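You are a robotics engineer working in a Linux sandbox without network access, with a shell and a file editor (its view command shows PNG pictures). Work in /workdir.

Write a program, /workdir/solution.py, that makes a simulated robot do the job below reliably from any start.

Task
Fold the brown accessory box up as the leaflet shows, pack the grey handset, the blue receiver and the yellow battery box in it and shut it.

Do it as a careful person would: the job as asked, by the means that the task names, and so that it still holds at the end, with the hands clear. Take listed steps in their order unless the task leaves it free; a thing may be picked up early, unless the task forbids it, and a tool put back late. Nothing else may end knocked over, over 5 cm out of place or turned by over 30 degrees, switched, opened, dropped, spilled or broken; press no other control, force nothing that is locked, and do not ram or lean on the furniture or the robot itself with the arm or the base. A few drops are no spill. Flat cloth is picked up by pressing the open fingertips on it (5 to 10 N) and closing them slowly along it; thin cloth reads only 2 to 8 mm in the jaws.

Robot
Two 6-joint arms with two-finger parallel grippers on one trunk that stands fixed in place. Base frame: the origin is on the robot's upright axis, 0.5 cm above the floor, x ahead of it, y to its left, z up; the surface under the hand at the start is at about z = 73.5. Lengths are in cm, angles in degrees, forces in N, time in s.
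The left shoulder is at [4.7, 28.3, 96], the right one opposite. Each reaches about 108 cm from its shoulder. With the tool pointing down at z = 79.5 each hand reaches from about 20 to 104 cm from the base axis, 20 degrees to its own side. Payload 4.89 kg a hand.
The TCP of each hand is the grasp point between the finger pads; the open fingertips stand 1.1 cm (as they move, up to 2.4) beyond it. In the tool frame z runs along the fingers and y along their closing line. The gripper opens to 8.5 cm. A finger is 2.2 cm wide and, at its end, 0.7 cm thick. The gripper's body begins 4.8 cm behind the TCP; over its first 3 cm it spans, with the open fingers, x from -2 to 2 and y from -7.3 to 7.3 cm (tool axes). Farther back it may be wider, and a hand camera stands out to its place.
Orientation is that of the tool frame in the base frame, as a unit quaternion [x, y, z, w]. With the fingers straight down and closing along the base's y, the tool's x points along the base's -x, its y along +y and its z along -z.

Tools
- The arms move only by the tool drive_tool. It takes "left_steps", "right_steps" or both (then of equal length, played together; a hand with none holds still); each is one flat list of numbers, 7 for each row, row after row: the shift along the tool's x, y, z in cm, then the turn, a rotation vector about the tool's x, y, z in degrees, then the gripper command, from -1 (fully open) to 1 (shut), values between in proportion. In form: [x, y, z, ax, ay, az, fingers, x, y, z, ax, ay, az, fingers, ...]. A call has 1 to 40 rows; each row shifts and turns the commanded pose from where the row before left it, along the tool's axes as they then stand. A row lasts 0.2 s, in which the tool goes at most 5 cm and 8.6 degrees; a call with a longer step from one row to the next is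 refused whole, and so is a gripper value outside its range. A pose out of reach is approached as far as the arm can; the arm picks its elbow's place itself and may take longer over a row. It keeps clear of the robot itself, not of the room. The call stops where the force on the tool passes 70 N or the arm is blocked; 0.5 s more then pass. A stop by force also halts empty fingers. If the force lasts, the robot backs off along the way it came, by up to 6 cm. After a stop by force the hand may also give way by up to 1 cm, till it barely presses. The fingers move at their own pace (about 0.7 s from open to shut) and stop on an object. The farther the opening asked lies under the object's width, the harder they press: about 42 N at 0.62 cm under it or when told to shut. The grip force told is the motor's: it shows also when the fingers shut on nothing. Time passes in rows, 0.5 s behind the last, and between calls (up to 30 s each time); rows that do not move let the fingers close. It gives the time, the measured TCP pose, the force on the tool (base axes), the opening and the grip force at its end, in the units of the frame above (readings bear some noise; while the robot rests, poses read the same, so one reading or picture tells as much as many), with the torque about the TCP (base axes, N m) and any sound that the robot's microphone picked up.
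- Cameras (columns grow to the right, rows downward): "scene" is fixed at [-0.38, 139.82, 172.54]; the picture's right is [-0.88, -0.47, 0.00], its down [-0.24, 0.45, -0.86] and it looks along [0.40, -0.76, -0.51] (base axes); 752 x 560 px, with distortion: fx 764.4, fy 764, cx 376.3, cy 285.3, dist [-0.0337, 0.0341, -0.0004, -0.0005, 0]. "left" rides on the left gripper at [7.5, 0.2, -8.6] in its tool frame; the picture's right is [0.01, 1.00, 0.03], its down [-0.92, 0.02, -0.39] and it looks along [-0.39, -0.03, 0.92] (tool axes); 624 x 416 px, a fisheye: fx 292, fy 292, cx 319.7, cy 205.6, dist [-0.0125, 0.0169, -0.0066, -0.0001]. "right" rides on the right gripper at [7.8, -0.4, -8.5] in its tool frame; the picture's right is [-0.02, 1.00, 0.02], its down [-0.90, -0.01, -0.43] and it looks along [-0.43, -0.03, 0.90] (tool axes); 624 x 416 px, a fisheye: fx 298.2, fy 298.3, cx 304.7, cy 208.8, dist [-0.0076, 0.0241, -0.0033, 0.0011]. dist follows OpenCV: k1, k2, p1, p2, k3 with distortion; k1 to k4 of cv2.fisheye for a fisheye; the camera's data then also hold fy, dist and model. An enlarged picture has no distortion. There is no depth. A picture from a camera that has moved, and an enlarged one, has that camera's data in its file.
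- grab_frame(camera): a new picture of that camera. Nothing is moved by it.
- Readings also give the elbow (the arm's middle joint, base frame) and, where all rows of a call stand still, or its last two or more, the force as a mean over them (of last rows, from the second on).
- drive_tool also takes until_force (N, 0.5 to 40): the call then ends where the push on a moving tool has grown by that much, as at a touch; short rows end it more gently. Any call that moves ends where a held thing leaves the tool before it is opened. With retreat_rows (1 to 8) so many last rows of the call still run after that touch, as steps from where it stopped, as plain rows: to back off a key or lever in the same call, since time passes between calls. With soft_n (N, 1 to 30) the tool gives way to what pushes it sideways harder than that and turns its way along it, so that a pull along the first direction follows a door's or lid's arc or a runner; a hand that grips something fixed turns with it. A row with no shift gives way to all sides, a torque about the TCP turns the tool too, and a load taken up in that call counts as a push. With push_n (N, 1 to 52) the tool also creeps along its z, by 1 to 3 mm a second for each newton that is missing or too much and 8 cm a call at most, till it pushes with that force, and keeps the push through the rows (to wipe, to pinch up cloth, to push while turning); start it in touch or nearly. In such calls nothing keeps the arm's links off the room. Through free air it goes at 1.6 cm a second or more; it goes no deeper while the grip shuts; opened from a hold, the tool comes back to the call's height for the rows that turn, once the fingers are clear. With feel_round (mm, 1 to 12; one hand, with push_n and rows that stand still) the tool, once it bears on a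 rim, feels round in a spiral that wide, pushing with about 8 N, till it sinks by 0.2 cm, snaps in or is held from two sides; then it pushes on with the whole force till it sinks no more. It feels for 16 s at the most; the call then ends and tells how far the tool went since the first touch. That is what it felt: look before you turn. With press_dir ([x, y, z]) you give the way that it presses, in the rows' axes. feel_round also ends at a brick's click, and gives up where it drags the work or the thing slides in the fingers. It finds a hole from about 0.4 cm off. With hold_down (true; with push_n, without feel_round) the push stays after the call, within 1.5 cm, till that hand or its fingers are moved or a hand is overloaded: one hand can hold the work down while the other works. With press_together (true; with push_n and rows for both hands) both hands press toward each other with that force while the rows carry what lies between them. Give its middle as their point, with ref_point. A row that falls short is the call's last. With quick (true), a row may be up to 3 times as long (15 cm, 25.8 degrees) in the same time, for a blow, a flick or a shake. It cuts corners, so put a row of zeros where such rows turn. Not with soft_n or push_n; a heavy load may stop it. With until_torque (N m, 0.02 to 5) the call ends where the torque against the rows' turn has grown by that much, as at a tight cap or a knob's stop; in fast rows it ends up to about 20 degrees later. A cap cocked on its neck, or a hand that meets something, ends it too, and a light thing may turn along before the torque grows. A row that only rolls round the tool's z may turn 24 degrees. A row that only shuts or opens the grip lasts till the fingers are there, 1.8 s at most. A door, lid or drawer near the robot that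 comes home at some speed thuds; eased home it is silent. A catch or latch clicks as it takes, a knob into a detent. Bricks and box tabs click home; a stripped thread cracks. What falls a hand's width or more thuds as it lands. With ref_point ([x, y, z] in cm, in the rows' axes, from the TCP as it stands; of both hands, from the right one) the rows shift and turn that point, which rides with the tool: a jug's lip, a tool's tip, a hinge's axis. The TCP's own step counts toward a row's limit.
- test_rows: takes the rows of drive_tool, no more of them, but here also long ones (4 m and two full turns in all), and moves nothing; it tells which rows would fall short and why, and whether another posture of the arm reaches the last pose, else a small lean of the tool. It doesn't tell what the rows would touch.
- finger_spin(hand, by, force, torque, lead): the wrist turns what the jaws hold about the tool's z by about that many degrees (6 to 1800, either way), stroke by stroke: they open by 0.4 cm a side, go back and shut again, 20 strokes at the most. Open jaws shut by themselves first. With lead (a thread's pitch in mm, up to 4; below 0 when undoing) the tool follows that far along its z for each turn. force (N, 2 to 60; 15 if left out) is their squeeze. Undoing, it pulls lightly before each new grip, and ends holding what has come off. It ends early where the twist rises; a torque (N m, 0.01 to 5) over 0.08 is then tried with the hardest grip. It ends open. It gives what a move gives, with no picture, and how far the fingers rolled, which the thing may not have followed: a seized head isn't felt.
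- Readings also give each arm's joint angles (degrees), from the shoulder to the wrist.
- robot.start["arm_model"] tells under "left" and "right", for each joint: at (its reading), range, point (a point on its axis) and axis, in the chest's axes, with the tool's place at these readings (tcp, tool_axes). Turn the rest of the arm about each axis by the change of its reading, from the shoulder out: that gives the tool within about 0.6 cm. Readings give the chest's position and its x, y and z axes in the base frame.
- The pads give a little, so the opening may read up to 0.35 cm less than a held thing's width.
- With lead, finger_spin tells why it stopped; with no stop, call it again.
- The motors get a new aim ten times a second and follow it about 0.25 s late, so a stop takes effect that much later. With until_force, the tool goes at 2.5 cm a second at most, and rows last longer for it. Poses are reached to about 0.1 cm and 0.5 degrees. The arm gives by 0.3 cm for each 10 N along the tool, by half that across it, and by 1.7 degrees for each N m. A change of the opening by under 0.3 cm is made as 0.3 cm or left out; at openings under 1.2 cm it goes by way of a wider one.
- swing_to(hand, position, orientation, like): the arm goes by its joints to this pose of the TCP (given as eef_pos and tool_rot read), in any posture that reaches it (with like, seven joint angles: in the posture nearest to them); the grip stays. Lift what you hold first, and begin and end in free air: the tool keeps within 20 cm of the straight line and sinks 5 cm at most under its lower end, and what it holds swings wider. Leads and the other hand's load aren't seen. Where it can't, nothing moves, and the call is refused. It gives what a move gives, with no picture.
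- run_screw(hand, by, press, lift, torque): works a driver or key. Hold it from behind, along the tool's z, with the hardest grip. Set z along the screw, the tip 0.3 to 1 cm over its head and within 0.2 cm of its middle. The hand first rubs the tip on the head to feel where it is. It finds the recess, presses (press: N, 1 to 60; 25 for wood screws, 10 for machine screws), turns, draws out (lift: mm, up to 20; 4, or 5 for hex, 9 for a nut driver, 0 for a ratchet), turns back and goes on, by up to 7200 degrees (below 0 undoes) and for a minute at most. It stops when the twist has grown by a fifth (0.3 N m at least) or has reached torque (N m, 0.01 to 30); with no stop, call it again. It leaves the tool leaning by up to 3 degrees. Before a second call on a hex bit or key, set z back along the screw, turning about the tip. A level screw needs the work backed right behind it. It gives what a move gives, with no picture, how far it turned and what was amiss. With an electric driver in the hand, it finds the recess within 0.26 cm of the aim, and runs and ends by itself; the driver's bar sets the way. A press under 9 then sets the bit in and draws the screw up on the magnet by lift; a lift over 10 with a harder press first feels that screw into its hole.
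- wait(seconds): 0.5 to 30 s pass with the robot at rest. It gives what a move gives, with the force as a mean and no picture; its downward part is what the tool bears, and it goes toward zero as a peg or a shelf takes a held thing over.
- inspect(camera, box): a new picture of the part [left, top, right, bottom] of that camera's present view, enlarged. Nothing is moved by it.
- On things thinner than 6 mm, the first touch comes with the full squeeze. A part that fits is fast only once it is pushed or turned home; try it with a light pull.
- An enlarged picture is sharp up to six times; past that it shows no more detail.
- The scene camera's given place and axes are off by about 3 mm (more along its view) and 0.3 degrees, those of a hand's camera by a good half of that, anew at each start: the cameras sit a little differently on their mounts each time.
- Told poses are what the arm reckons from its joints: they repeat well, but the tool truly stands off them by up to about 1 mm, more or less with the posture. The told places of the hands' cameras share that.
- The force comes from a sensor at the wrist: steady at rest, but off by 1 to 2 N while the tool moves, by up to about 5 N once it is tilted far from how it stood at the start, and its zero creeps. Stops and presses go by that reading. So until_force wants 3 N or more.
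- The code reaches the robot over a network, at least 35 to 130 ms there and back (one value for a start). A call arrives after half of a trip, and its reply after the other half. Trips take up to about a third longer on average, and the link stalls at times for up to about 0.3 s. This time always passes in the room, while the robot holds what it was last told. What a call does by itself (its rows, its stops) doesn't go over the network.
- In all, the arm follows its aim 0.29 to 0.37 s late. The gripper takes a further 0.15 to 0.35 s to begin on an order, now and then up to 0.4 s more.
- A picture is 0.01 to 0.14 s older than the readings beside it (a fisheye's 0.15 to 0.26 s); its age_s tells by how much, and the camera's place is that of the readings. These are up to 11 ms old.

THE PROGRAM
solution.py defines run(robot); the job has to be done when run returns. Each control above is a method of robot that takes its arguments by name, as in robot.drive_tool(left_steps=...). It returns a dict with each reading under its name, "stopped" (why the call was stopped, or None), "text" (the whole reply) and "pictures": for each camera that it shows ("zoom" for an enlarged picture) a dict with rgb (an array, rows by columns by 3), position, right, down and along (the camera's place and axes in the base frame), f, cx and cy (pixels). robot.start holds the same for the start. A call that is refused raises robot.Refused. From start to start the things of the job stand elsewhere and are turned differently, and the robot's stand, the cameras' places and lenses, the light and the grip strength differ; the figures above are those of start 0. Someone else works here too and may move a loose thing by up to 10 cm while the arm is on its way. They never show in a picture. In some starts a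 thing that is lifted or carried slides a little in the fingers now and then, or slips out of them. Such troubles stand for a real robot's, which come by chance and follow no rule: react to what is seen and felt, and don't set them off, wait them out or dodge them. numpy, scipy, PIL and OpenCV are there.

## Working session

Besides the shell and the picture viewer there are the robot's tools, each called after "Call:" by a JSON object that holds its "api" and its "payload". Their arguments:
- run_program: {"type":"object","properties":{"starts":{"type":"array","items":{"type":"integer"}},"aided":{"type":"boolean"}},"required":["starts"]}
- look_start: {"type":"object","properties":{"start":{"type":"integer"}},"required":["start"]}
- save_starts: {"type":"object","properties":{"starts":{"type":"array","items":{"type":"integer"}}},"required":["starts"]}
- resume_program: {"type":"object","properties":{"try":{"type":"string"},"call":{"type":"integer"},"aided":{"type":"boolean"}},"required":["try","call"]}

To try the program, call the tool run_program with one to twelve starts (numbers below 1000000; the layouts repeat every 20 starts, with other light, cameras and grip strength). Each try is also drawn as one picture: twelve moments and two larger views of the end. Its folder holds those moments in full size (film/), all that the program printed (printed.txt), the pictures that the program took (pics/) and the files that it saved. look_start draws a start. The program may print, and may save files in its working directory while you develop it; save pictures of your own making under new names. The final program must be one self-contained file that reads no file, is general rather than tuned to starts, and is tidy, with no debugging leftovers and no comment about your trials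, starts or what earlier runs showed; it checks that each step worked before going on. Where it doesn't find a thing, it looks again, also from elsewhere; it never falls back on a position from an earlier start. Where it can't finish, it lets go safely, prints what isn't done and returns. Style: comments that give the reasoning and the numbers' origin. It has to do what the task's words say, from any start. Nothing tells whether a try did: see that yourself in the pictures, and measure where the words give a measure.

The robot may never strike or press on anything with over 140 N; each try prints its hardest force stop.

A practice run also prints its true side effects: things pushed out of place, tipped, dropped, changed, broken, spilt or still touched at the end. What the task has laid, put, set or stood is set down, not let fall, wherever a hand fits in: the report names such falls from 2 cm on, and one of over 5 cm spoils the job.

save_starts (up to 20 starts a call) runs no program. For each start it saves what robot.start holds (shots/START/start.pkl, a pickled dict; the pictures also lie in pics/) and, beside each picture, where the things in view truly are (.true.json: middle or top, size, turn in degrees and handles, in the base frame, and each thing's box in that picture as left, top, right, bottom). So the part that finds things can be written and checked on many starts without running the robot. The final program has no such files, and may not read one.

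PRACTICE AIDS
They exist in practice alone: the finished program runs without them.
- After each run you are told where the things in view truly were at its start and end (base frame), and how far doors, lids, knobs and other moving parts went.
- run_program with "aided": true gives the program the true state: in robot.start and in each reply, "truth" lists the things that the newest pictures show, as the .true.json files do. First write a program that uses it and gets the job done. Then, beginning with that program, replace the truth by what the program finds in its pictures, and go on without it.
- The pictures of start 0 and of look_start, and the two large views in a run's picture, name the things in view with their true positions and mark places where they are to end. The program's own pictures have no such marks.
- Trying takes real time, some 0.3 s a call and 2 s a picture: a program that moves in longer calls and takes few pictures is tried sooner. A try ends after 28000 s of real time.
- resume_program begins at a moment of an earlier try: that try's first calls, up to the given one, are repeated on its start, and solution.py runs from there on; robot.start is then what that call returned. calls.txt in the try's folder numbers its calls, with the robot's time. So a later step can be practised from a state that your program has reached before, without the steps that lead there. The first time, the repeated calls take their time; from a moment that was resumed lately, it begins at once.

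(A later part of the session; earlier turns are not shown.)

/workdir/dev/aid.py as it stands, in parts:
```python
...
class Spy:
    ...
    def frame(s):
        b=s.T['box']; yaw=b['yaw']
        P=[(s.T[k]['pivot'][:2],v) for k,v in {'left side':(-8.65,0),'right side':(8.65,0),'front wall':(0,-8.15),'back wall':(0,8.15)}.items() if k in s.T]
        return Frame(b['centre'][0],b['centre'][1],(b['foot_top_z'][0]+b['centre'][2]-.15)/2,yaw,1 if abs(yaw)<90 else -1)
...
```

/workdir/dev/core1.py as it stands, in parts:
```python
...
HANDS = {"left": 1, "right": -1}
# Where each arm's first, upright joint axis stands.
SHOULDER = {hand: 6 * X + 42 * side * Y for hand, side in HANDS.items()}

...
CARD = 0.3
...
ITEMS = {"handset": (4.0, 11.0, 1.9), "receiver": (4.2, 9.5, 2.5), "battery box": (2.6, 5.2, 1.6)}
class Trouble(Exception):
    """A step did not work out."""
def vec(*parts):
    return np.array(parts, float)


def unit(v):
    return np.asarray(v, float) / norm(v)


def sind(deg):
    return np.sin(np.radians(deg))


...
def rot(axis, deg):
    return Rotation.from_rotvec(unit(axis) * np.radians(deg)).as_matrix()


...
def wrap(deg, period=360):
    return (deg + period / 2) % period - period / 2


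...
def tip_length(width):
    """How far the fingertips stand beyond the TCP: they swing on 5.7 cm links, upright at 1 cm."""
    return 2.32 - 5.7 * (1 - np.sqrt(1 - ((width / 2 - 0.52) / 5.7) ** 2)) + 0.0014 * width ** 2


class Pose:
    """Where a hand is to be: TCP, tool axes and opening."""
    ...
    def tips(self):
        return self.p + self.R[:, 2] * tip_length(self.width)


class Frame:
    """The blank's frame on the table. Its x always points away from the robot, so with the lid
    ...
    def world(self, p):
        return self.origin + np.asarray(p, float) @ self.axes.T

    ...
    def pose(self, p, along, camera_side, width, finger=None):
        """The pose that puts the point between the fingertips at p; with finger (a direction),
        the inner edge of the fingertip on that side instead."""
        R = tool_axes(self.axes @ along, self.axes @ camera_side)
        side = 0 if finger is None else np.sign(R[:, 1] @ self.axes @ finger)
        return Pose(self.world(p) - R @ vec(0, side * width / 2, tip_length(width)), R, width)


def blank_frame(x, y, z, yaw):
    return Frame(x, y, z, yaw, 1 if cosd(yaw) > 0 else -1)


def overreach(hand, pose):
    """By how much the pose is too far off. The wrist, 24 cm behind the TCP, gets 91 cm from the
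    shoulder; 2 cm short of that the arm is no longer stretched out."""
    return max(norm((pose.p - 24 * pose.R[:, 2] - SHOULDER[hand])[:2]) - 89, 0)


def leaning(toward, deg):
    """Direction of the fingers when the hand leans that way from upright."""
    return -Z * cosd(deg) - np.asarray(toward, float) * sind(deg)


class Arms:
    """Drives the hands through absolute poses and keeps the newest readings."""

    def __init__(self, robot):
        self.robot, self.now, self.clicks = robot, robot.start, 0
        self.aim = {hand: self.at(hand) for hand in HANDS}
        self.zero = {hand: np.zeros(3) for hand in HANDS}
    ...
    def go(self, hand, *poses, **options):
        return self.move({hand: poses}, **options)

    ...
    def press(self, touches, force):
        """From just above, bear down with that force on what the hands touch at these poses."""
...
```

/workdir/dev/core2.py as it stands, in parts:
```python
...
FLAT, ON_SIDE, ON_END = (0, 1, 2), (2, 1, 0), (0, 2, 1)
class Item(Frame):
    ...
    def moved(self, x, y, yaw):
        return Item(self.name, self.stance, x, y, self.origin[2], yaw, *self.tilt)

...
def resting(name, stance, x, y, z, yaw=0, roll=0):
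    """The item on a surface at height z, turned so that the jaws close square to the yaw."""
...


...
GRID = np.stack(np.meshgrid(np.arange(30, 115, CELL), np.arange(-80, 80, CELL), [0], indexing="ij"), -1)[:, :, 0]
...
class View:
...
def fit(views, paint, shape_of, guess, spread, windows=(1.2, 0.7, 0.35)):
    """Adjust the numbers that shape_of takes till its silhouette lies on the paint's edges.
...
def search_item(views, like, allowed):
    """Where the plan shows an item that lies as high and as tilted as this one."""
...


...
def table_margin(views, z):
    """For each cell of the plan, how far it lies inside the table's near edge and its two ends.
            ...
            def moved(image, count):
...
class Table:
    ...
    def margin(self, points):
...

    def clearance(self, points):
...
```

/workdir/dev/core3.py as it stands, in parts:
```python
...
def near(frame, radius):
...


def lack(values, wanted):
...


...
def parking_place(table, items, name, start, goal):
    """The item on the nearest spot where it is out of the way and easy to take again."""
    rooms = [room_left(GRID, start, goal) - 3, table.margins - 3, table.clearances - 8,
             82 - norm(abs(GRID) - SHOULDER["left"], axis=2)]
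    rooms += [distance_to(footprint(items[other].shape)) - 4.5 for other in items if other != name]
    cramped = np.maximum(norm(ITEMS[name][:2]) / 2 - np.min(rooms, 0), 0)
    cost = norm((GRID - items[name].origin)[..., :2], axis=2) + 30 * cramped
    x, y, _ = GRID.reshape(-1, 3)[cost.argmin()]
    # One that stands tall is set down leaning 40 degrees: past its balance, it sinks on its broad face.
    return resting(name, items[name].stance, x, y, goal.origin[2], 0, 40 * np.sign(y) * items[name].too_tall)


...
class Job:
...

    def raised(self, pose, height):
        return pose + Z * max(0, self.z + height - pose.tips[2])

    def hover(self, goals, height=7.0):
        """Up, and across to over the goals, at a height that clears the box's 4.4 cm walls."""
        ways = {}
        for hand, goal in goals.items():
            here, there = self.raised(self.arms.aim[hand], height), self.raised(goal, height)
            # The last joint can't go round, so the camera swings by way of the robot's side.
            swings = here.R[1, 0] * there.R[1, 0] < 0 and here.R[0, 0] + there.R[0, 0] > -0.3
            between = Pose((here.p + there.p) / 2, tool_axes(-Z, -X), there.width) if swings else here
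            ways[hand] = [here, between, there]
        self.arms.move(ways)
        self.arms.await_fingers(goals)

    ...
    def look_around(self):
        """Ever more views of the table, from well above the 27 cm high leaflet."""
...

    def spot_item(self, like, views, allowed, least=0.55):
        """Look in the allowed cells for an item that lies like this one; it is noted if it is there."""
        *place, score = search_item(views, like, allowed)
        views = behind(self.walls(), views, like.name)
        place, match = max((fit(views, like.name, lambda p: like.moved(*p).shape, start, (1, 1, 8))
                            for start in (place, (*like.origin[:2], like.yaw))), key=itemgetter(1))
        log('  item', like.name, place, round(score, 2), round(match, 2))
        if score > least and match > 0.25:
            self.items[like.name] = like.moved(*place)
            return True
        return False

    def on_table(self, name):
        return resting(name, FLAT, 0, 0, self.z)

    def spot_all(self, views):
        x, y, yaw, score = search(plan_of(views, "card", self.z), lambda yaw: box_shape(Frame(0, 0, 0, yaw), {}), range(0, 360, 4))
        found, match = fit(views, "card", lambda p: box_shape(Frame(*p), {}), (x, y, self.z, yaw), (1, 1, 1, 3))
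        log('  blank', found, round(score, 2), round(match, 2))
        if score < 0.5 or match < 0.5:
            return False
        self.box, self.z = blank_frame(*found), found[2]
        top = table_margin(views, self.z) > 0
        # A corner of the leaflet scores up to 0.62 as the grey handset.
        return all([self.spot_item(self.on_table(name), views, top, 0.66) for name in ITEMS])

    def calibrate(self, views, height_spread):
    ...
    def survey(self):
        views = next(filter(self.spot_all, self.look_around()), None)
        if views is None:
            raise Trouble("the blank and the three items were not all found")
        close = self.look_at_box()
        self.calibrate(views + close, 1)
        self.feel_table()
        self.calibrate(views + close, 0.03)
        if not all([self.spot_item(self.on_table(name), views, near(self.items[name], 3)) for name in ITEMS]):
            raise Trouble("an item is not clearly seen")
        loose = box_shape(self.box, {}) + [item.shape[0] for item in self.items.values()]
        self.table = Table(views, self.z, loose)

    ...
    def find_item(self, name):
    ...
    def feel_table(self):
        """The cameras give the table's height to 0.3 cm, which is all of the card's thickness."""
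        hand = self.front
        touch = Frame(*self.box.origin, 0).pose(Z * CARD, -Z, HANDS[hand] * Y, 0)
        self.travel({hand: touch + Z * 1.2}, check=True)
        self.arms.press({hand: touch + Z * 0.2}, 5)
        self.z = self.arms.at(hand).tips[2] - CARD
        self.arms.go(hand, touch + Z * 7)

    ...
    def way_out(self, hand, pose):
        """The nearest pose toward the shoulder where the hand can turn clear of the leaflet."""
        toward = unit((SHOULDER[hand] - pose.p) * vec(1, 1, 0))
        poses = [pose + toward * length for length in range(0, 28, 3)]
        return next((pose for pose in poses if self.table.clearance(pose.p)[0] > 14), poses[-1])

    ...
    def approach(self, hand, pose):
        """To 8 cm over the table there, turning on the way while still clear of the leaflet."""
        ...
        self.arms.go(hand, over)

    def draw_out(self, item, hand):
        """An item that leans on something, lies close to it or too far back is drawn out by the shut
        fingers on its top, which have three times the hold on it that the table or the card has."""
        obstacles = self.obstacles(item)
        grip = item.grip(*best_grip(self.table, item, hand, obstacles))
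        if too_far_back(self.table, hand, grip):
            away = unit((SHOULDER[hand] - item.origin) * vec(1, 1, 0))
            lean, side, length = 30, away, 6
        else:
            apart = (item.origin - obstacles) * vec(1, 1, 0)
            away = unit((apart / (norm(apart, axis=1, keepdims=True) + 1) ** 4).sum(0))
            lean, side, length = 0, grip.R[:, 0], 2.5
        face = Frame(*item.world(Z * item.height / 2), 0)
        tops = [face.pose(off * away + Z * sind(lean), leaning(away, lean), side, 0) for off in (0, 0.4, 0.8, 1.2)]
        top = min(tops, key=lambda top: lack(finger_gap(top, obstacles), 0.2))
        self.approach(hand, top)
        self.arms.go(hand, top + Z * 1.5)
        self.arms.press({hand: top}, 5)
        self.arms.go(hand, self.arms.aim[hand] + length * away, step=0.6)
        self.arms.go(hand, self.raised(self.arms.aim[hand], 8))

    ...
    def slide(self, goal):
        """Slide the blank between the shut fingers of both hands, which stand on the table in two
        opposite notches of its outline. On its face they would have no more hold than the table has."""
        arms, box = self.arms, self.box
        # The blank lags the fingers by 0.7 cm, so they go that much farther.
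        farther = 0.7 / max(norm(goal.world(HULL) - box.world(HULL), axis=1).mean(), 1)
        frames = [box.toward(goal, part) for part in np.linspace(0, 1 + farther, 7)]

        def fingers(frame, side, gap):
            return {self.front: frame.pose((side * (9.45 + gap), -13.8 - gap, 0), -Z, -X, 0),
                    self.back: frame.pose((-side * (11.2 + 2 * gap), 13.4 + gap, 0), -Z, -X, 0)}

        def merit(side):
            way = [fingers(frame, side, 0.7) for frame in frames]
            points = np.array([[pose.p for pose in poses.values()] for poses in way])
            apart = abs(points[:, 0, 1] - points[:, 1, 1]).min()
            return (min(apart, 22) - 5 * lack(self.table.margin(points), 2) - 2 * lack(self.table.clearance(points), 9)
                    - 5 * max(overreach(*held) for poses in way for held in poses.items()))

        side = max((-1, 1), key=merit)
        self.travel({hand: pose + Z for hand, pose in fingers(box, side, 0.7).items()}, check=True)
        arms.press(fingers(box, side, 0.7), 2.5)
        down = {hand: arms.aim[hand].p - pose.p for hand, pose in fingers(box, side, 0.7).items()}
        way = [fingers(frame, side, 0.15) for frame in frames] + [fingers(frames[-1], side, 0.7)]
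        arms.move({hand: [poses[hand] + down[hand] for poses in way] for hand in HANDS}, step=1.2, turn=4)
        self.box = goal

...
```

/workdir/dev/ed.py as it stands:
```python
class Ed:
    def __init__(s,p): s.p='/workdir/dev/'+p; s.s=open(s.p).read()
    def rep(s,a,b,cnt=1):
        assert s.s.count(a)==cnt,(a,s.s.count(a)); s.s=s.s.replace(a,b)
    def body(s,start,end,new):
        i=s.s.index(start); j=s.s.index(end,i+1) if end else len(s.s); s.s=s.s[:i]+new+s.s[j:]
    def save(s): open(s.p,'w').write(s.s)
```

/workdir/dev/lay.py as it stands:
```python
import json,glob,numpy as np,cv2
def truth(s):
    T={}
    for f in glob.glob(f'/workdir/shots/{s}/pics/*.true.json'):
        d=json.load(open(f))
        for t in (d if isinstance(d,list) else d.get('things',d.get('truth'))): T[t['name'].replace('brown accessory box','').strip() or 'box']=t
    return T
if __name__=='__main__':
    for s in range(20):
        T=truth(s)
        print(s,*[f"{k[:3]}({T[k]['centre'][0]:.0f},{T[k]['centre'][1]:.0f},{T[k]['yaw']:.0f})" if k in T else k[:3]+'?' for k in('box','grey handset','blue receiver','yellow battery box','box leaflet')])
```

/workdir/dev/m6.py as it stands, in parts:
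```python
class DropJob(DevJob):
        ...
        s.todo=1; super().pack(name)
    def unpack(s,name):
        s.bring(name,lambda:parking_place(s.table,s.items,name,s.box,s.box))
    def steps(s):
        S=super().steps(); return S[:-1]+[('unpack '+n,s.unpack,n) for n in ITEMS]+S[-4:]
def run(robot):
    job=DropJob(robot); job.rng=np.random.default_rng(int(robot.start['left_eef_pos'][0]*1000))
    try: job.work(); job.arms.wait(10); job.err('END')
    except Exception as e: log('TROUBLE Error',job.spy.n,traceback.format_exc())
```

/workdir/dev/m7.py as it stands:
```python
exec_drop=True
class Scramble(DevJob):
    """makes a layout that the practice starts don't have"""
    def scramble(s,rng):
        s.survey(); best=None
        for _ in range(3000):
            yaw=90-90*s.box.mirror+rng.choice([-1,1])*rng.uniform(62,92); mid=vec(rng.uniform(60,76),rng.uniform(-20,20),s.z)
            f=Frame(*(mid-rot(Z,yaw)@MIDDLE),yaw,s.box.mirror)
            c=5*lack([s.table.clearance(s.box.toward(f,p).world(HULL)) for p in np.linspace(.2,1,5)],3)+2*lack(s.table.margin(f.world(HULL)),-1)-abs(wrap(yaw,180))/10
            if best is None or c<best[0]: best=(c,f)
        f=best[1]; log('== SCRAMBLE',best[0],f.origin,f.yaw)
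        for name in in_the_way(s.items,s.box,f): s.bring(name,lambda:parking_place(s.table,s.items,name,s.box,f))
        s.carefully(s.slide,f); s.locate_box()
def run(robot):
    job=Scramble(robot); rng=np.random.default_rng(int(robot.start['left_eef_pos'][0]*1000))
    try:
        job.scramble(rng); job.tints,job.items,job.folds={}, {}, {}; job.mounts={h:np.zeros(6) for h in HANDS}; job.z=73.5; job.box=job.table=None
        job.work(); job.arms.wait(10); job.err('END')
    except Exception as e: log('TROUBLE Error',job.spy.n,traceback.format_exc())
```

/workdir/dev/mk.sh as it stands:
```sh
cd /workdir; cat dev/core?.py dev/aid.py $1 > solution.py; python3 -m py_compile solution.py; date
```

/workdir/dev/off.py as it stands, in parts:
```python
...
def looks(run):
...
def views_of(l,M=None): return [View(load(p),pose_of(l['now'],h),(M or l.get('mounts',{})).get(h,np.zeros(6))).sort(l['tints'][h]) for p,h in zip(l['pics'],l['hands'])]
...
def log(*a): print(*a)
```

```bash
cd /workdir && python3 - <<'EOF'
import json
for s in (20,22,34,38):
    R=[json.loads(l) for l in open(f'runs/040_start{s}/truth.jsonl')]
    print('###',s)
    for d in R[-3:]:
        r=d['r']; print(d['n'],d['name'],r['left_eef_pos'],r['right_eef_pos'],r['left_joint angles'],r['right_joint angles'],[l for l in r['text'].split('\n') if 'short' in l])
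EOF
sed -n 1,12p runs/040_start20/log.txt | cut -c1-200
```

```text
### 20
59 drive_tool [64.64, -4.47, 77.21] [93.44, -25.22, 77.23] [28.1, 48.3, 0.0, 77.4, 125.9, 90.1, 120.0] [2.2, 70.2, 0.0, 33.0, 102.9, 90.0, -90.0] []
60 drive_tool [64.37, -3.93, 77.2] [93.72, -25.52, 77.24] [27.8, 47.7, 0.0, 78.6, 126.4, 90.1, 119.7] [2.0, 70.7, 0.0, 31.9, 102.4, 90.0, -90.2] []
61 drive_tool [64.34, -3.84, 97.2] [93.6, -25.51, 96.22] [27.8, 35.9, 0.0, 67.5, 103.3, 90.2, 119.7] [2.0, 71.4, 0.0, 2.7, 74.5, 90.0, -90.1] ['right hand out of reach, approached as far as the arm can: row 5 (row 5: joint 3 at its end (1 is at the shoulder); short by 1.1 cm and 0.0 degrees)']
### 22
42 drive_tool [65.47, 30.05, 75.72] [87.11, 2.61, 75.74] [-1.5, 35.5, 0.0, 106.2, 142.2, 89.8, 76.0] [20.5, 85.3, 0.0, 4.0, 89.5, 90.1, -55.6] ['right hand out of reach, approached as far as the arm can: row 35 (row 35: joint 3 at its end (1 is at the shoulder); short by 1.0 cm and 2.0 degrees)']
43 drive_tool [65.46, 30.07, 75.75] [87.11, 2.63, 75.77] [-1.5, 35.5, 0.0, 105.8, 141.3, 89.8, 76.0] [20.5, 84.9, 0.0, 4.8, 89.9, 90.1, -55.6] []
44 drive_tool [65.54, 30.07, 81.63] [86.95, 2.52, 80.76] [-1.5, 29.5, 0.0, 104.4, 133.8, 89.8, 76.0] [20.3, 81.8, 0.0, 4.1, 86.4, 89.5, -55.7] ['right hand out of reach, approached as far as the arm can: row 3 (row 3: joint 3 at its end (1 is at the shoulder); short by 1.0 cm and 0.0 degrees)']
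### 34
75 drive_tool [51.68, -15.93, 75.76] [80.17, 3.04, 75.76] [41.2, 48.3, 0.0, 79.9, 128.2, 89.7, 127.0] [22.4, 66.1, 0.0, 43.8, 109.9, 90.1, -64.9] ['left hand out of reach, approached as far as the arm can: row 6 (row 6: the arm would meet the other arm; short by 0.6 cm and 1.0 degrees)']
76 drive_tool [51.61, -16.0, 75.84] [80.18, 3.08, 75.82] [41.2, 48.3, 0.0, 79.9, 128.1, 89.6, 127.1] [22.4, 66.0, 0.0, 43.8, 110.0, 90.0, -65.0] []
77 drive_tool [51.74, -15.91, 76.51] [80.11, 3.07, 77.8] [41.1, 47.8, 0.0, 79.8, 127.6, 89.7, 127.0] [22.4, 64.7, 0.0, 43.4, 108.2, 90.1, -64.9] ['left hand out of reach, approached as far as the arm can: row 1 (row 1: the arm would meet the other arm; short by 1.4 cm and 0.0 degrees)']
### 38
50 drive_tool [55.15, 29.06, 76.34] [74.03, 0.06, 76.34] [-0.5, 26.2, 0.0, 122.8, 149.2, 90.0, 70.0] [22.0, 55.3, 0.0, 64.9, 120.1, 89.7, -48.5] []
51 drive_tool [51.48, 28.54, 76.36] [81.02, 7.23, 76.62] [0.1, 23.4, 0.0, 128.2, 151.6, 90.1, 92.7] [24.6, 72.0, 0.0, 30.4, 102.4, 89.9, -68.0] []
52 drive_tool [51.45, 28.55, 96.32] [81.01, 6.92, 95.27] [0.2, 0.8, 0.0, 116.5, 117.3, 90.2, 92.7] [24.5, 72.8, 0.0, 1.1, 74.5, 89.9, -68.1] ['right hand out of reach, approached as far as the arm can: row 5 (row 5: joint 3 at its end (1 is at the shoulder); short by 1.1 cm and 0.0 degrees)']
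0 start 0s box[72.9, -0.5, 74.9] y-6 t0
1 hover 2s lF[-0.4 0.6 -0.2] w8.53 rF[-0.6 0.1 -0.7] w8.53 
2 wait 3s lF[-0.4 0.4 -0.3] w8.53 rF[-0.8 -0.2 -0.3] w8.53 
5 hover 6s lF[-0.7 -0.4 0.0] w8.53 rF[0.0 0.4 -0.2] w8.53 
6 wait 7s lF[0.1 0.2 -0.1] w8.53 rF[-0.3 1.2 -0.1] w8.53 
  blank [ 72.84  -0.51  74.87 354.1 ] 0.81 0.66
  item handset [ 77.13 -34.14 151.68] 0.78 0.63
  item receiver [ 63.04 -35.81 139.98] 0.68 0.66
  item battery box [66.74 46.1  20.18] 0.9 0.79
9 hover 11s lF[0.3 0.5 0.2] w8.53 rF[-1.0 -0.7 0.3] w8.53 
10 wait 12s lF[0.2 0.8 0.1] w8.53 rF[-0.7 -1.0 0.4] w8.53 
  calib [ 72.79  -0.55  74.84 353.93  -0.13   0.32   0.32  -0.11   0.05  -0.    -0.01  -0.04   0.05   0.11   0.01   0.04] 1.0
```

View /workdir/runs/040_start34/film.png

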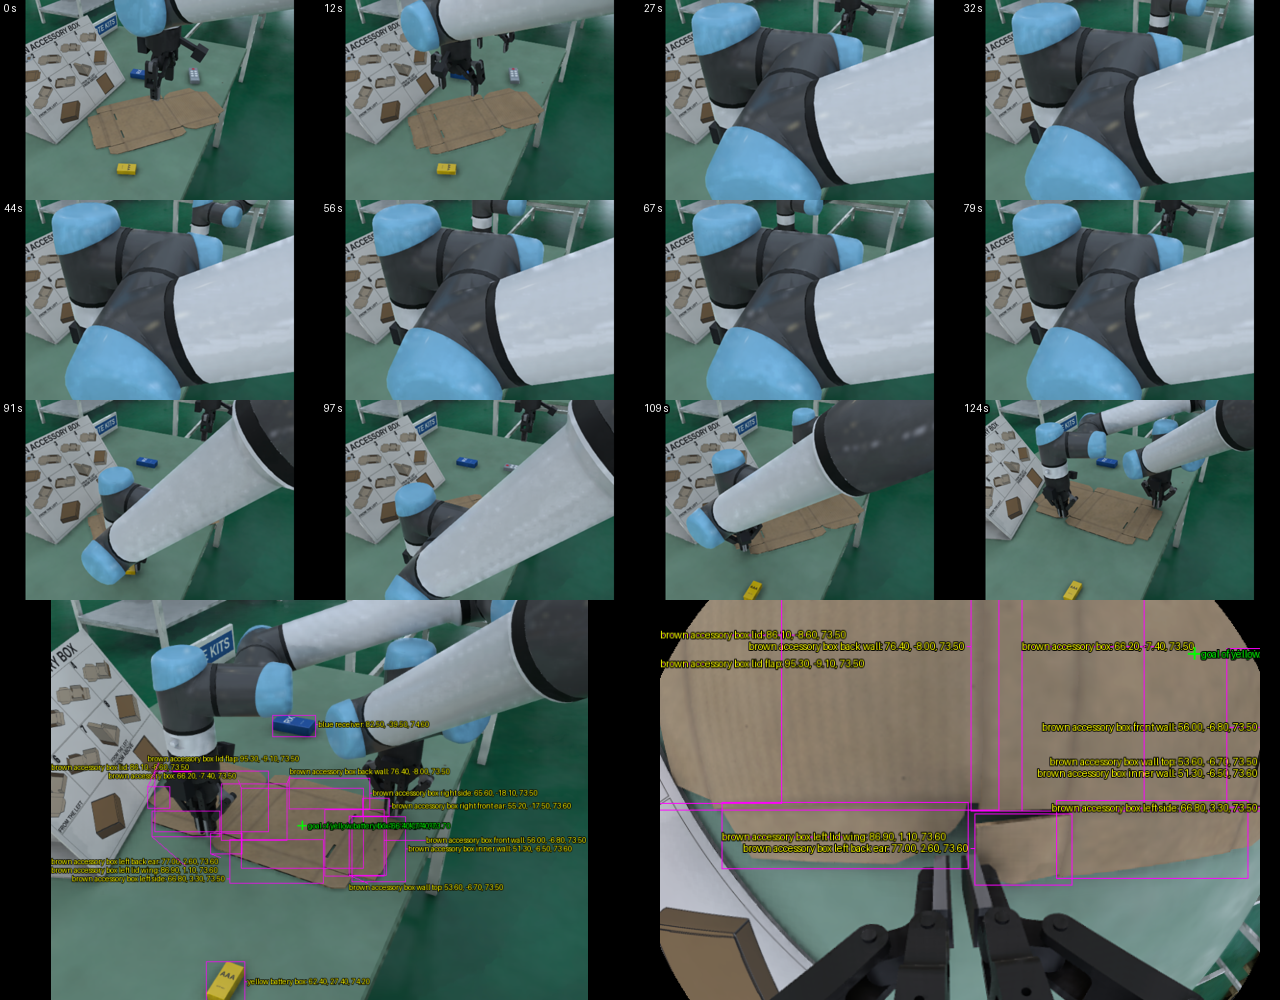

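```bash
cd /workdir && cat > /tmp/e.py <<'EOF'
import sys; sys.path.insert(0,'dev')
from ed import Ed
e=Ed('core1.py')
e.rep('''# Where each arm's first, upright joint axis stands.
SHOULDER = {hand: 6 * X + 42 * side * Y for hand, side in HANDS.items()}''','''# Where each arm's first two joint axes cross.
SHOULDER = {hand: 6 * X + 42 * side * Y + 96 * Z for hand, side in HANDS.items()}''')
e.body('def overreach(','def leaning(','''def overreach(hand, pose):
    """By how much the pose is too far off. The wrist, 24 cm behind the TCP, gets 92 cm from the
    shoulder; 3 cm short of that the arm is no longer stretched out."""
    return max(norm(pose.p - 24 * pose.R[:, 2] - SHOULDER[hand]) - 89, 0)


def homeward(hand, p):
    return unit((SHOULDER[hand] - p) * vec(1, 1, 0))


def leaned_home(hand, pose, deg):
    """Shut, upright fingers tipped toward their shoulder over their edge, 1 cm from their middle."""
    R = rot(np.cross(Z, homeward(hand, pose.p)), deg) @ pose.R
    return Pose(pose.tips + Z * sind(deg) - R[:, 2] * tip_length(0), R, 0)


''')
e.save()
e=Ed('core3.py')
e.rep('''    def raised(self, pose, height):
        return pose + Z * max(0, self.z + height - pose.tips[2])
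''','''    def raised(self, hand, pose, height):
        """With the fingertips at least that high, and drawn in if the arm does not reach so far up there."""
        pose += Z * max(0, self.z + height - pose.tips[2])
        return pose + homeward(hand, pose.p) * max(overreach(hand, pose) - 2, 0)
''')
e.s=e.s.replace('self.raised(','self.raised(hand, ')
e.rep('''        toward = unit((SHOULDER[hand] - pose.p) * vec(1, 1, 0))
        poses = [pose + toward * length for length in range(0, 28, 3)]''','''        poses = [pose + homeward(hand, pose.p) * length for length in range(0, 28, 3)]''')
e.rep('82 - norm(abs(GRID) - SHOULDER["left"], axis=2)]','82 - norm((abs(GRID) - SHOULDER["left"])[..., :2], axis=2)]')
e.rep('''            away = unit((SHOULDER[hand] - item.origin) * vec(1, 1, 0))
''','''            away = homeward(hand, item.origin)
''')
e.rep('[face.pose(off * away + Z * sind(lean), leaning(away, lean), side, 0) for','[leaned_home(hand, face.pose(off * away, -Z, side, 0), lean) for')
e.body('        def fingers(frame, side, gap):','        side = max((-1, 1), key=merit)','''        def fingers(frame, side, gap):
            poses = {self.front: frame.pose((side * (9.45 + gap), -13.8 - gap, 0), -Z, -X, 0),
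                     self.back: frame.pose((-side * (11.2 + 2 * gap), 13.4 + gap, 0), -Z, -X, 0)}
            # A lean of 2.3 degrees gains 1 cm of reach.
            return {hand: leaned_home(hand, poses[hand], min(2.3 * overreach(hand, poses[hand]), 30)) for hand in HANDS}

        def merit(side):
            way = [fingers(frame, side, 0.7) for frame in frames]
            points = np.array([[pose.tips for pose in poses.values()] for poses in way])
            apart = (points[:, 0, 1] - points[:, 1, 1]).min()
            return (min(apart, 22) - 5 * lack(self.table.margin(points), 2) - 2 * lack(self.table.clearance(points), 9)
                    - 40 * max(norm(pose.R[:2, 2]) for poses in way for pose in poses.values()))

''')
e.rep('''        touch = Frame(*self.box.origin, 0).pose(Z * CARD, -Z, HANDS[hand] * Y, 0)
''','''        touch = min((Frame(*self.box.world(y * Y), 0).pose(Z * CARD, -Z, HANDS[hand] * Y, 0) for y in (0, 6, 16)),
                    key=lambda pose: overreach(hand, pose))
''')
e.rep('def spot_all(self, views):','def spot_blank(self, views):')
e.rep('''        self.box, self.z = blank_frame(*found), found[2]
        top =''','''        self.box, self.z = blank_frame(*found), found[2]
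        return True

    def spot_items(self, views):
        top =''')
e.rep('''filter(self.spot_all, self.look_around()), None)
        if views is None:
            raise Trouble("the blank and the three items were not all found")''','''filter(self.spot_blank, self.look_around()), None)
        if views is None:
            raise Trouble("the blank was not found")''')
e.rep('''        if not all([self.spot_item(self.on_table(name), views, near(self.items[name], 3)) for name in ITEMS]):
            raise Trouble("an item is not clearly seen")''','''        views = next(filter(self.spot_items, chain([views], self.look_around())), None)
        if views is None:
            raise Trouble("the three items were not all found")''')
e.save()
EOF
python3 /tmp/e.py; grep -n 'raised(' dev/core3.py; cat > dev/t15.py <<'EOF'
from off import *
from multiprocessing import Pool
def one(run):
    L=looks(run[5:]); out=[]; z=L[-1]['z']; V=sum([views_of(l,L[-1].get('mounts')) for l in L[:2]],[]); top=table_margin(V,z)>0
    for n in ITEMS:
        like=resting(n,FLAT,0,0,z); r=[]; al=top
        for k in range(2):
            *place,score=search_item(V,like,al); p,match=fit(V,n,lambda p:like.moved(*p).shape,place,(1,1,8)); al=top&~near(like.moved(*p),7); r.append(f'{score:.2f} m{match:.2f}')
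        out.append(' / '.join(r))
    b=[l for l in open(run+'/log.txt') if l.startswith('  blank')][0].split(']')[1].strip()
    return run[-11:]+'  '+' | '.join(out)+' | '+b
with Pool(2) as P: print('\n'.join(P.map(one,sorted(glob.glob('runs/03[689]_*'))+['runs/040_start%d'%s for s in (20,34,38)])))
EOF
python3 dev/t15.py
```

```text
122:    def raised(self, hand, pose, height):
131:            here, there = self.raised(hand, self.arms.aim[hand], height), self.raised(hand, goal, height)
156:        arms.move({hand: [self.raised(hand, pose, 20)] for hand, pose in poses.items()}, step=2)
357:        over = self.raised(hand, pose, 8)
380:        self.arms.go(hand, self.raised(hand, self.arms.aim[hand], 8))
444:        arms.go(hand, free, self.raised(hand, free, 6), self.raised(hand, free, 12).opened(8.5), step=2.5)
036_start11  0.83 m0.47 / 0.61 m0.40 | 0.70 m0.80 / 0.22 m0.00 | 0.84 m0.86 / 0.31 m0.00 | 0.95 0.85
036_start12  0.78 m0.90 / 0.32 m0.23 | 0.74 m0.83 / 0.26 m0.00 | 0.90 m0.89 / 0.30 m0.00 | 0.96 0.88
036_start13  0.86 m0.92 / 0.61 m0.53 | 0.79 m0.92 / 0.19 m0.00 | 0.88 m0.75 / 0.24 m0.00 | 0.95 0.73
036_start14  0.90 m0.91 / 0.56 m0.47 | 0.77 m0.89 / 0.30 m0.00 | 0.89 m0.91 / 0.32 m0.00 | 0.92 0.94
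036_start15  0.88 m0.95 / 0.60 m0.48 | 0.87 m0.90 / 0.25 m0.00 | 0.88 m0.88 / 0.31 m0.00 | 0.96 0.96
036_start18  0.86 m0.85 / 0.58 m0.49 | 0.79 m0.80 / 0.27 m0.26 | 0.87 m0.82 / 0.31 m0.00 | 0.95 0.89
036_start19  0.84 m0.59 / 0.59 m0.67 | 0.73 m0.87 / 0.27 m0.00 | 0.86 m0.66 / 0.29 m0.00 | 0.95 0.98
/036_start2  0.85 m0.66 / 0.55 m0.48 | 0.84 m0.88 / 0.22 m0.00 | 0.81 m0.87 / 0.23 m0.00 | 0.95 0.67
/036_start3  0.85 m0.82 / 0.59 m0.41 | 0.77 m0.89 / 0.15 m0.26 | 0.89 m0.89 / 0.20 m0.00 | 0.94 0.9
/036_start5  0.82 m0.61 / 0.56 m0.24 | 0.76 m0.75 / 0.26 m0.00 | 0.88 m0.91 / 0.29 m0.00 | 0.96 0.95
/036_start8  0.83 m0.89 / 0.57 m0.35 | 0.82 m0.85 / 0.25 m0.23 | 0.88 m0.95 / 0.23 m0.00 | 0.95 0.97
/036_start9  0.83 m0.82 / 0.57 m0.51 | 0.79 m0.89 / 0.29 m0.00 | 0.87 m0.94 / 0.28 m0.00 | 0.96 0.9
038_start21  0.78 m0.49 / 0.56 m0.47 | 0.74 m0.78 / 0.28 m0.00 | 0.89 m0.81 / 0.31 m0.00 | 0.72 0.87
038_start22  0.85 m0.54 / 0.58 m0.51 | 0.78 m0.88 / 0.28 m0.00 | 0.79 m0.84 / 0.32 m0.00 | 0.95 0.96
038_start24  0.86 m0.80 / 0.50 m0.49 | 0.77 m0.80 / 0.29 m0.00 | 0.88 m0.86 / 0.31 m0.00 | 0.88 0.95
038_start27  0.82 m0.83 / 0.54 m0.45 | 0.76 m0.75 / 0.18 m0.21 | 0.90 m0.93 / 0.06 m0.00 | 0.95 0.97
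038_start30  0.89 m0.70 / 0.54 m0.37 | 0.77 m0.88 / 0.25 m0.00 | 0.92 m0.88 / 0.32 m0.00 | 0.91 0.98
038_start36  0.86 m0.96 / 0.47 m0.46 | 0.77 m0.83 / 0.28 m0.00 | 0.86 m0.94 / 0.29 m0.00 | 0.97 0.97
039_start30  0.89 m0.70 / 0.54 m0.29 | 0.77 m0.89 / 0.24 m0.00 | 0.92 m0.87 / 0.33 m0.00 | 0.91 0.99
039_start40  0.80 m0.83 / 0.54 m0.52 | 0.73 m0.74 / 0.21 m0.27 | 0.91 m0.88 / 0.25 m0.00 | 0.94 0.93
039_start41  0.79 m0.81 / 0.50 m0.44 | 0.77 m0.91 / 0.28 m0.00 | 0.93 m0.98 / 0.30 m0.00 | 0.73 0.99
039_start42  0.85 m0.93 / 0.55 m0.51 | 0.83 m0.92 / 0.26 m0.00 | 0.86 m0.97 / 0.29 m0.00 | 0.95 0.97
039_start43  0.83 m0.82 / 0.59 m0.25 | 0.75 m0.85 / 0.29 m0.00 | 0.87 m0.93 / 0.28 m0.00 | 0.81 0.97
039_start44  0.87 m0.87 / 0.34 m0.00 | 0.84 m0.85 / 0.34 m0.00 | 0.68 m0.74 / 0.37 m0.00 | 0.83 0.73
039_start45  0.88 m0.79 / 0.55 m0.25 | 0.78 m0.73 / 0.28 m0.00 | 0.85 m0.93 / 0.30 m0.00 | 0.87 0.92
039_start46  0.83 m0.98 / 0.56 m0.50 | 0.83 m0.92 / 0.19 m0.30 | 0.72 m0.73 / 0.05 m0.00 | 0.77 0.97
039_start47  0.83 m0.85 / 0.53 m0.30 | 0.78 m0.81 / 0.26 m0.00 | 0.94 m1.00 / 0.28 m0.00 | 0.91 0.99
039_start48  0.82 m0.97 / 0.56 m0.49 | 0.82 m0.91 / 0.33 m0.00 | 0.85 m0.84 / 0.33 m0.00 | 0.97 0.94
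039_start49  0.85 m0.90 / 0.57 m0.64 | 0.84 m0.93 / 0.27 m0.00 | 0.88 m0.96 / 0.29 m0.00 | 0.96 0.98
039_start50  0.85 m0.59 / 0.53 m0.26 | 0.73 m0.85 / 0.21 m0.00 | 0.87 m0.80 / 0.22 m0.00 | 0.96 0.92
040_start20  0.80 m0.88 / 0.43 m0.12 | 0.72 m0.73 / 0.28 m0.00 | 0.93 m0.83 / 0.27 m0.00 | 0.81 0.66
040_start34  0.86 m0.94 / 0.55 m0.46 | 0.77 m0.92 / 0.23 m0.00 | 0.93 m0.95 / 0.24 m0.00 | 0.92 0.96
040_start38  0.85 m0.42 / 0.56 m0.49 | 0.79 m0.85 / 0.28 m0.30 | 0.84 m0.75 / 0.30 m0.00 | 0.96 0.95
```

```bash
cd /workdir && cat > /tmp/e.py <<'EOF'
import sys; sys.path.insert(0,'dev')
from ed import Ed
e=Ed('core3.py')
e.rep('if score < 0.5 or match < 0.5:','if score < 0.5 or match < 0.3:')
e.rep('allowed, least=0.55):','allowed, least=0.5):')
e.rep('''        # A corner of the leaflet scores up to 0.62 as the grey handset.
        return all([self.spot_item(self.on_table(name), views, top, 0.66) for name in ITEMS])''','''        # The leaflet is as colourless as the handset, and with half a rim round it a corner scores 0.6.
        return all([self.spot_item(resting(name, FLAT, 0, 0, self.z), views, top, 0.68 if name == "handset" else 0.5)
                    for name in ITEMS])''')
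e.body('    def on_table(','    def spot_blank','')
e.save()
e=Ed('m7.py')
e.rep("exec_drop=True\n","")
e.rep("rng.choice([-1,1])*rng.uniform(62,92)","(np.sign(wrap(s.box.yaw,180)) if abs(wrap(s.box.yaw,180))>25 else rng.choice([-1,1]))*rng.uniform(62,92)")
e.rep("class Scramble(DevJob):","class Scramble(DropJob):")
e.rep("def run(robot):","""    def unpack(s,name):
        super().unpack(name); item=s.items[name]; hand='left' if item.origin[1]>0 else 'right'; d=-homeward(hand,item.origin); k=0
        others=np.vstack([i.outline for n,i in s.items.items() if n!=name])
        while k<45 and norm((item.origin+k*d-SHOULDER[hand])[:2])<98 and s.table.clearance(item.outline+k*d).min()>2 and s.table.margin(item.outline+k*d).min()>3 and norm((item.origin+k*d-others)[:,:2],axis=1).min()>7: k+=1
        top=leaned_home(hand,Frame(*item.world(Z*item.height/2),0).pose(0*d,-Z,-d,0),30); log('== PUSH',name,k,item.origin+k*d)
        s.approach(hand,top); s.arms.go(hand,top+Z*1.5); s.arms.press({hand:top},5); s.arms.go(hand,s.arms.aim[hand]+k*d,step=1.5); s.arms.go(hand,s.arms.aim[hand]+Z*5); s.arms.go(hand,s.arms.aim[hand]+-15*d); s.find_item(name)
def run(robot):""")
e.rep("rng=np.random","job.rng=rng=np.random")
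e.save()
EOF
python3 /tmp/e.py; sh dev/mk.sh "dev/m6.py dev/m7.py"
```

```text
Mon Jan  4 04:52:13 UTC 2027
```

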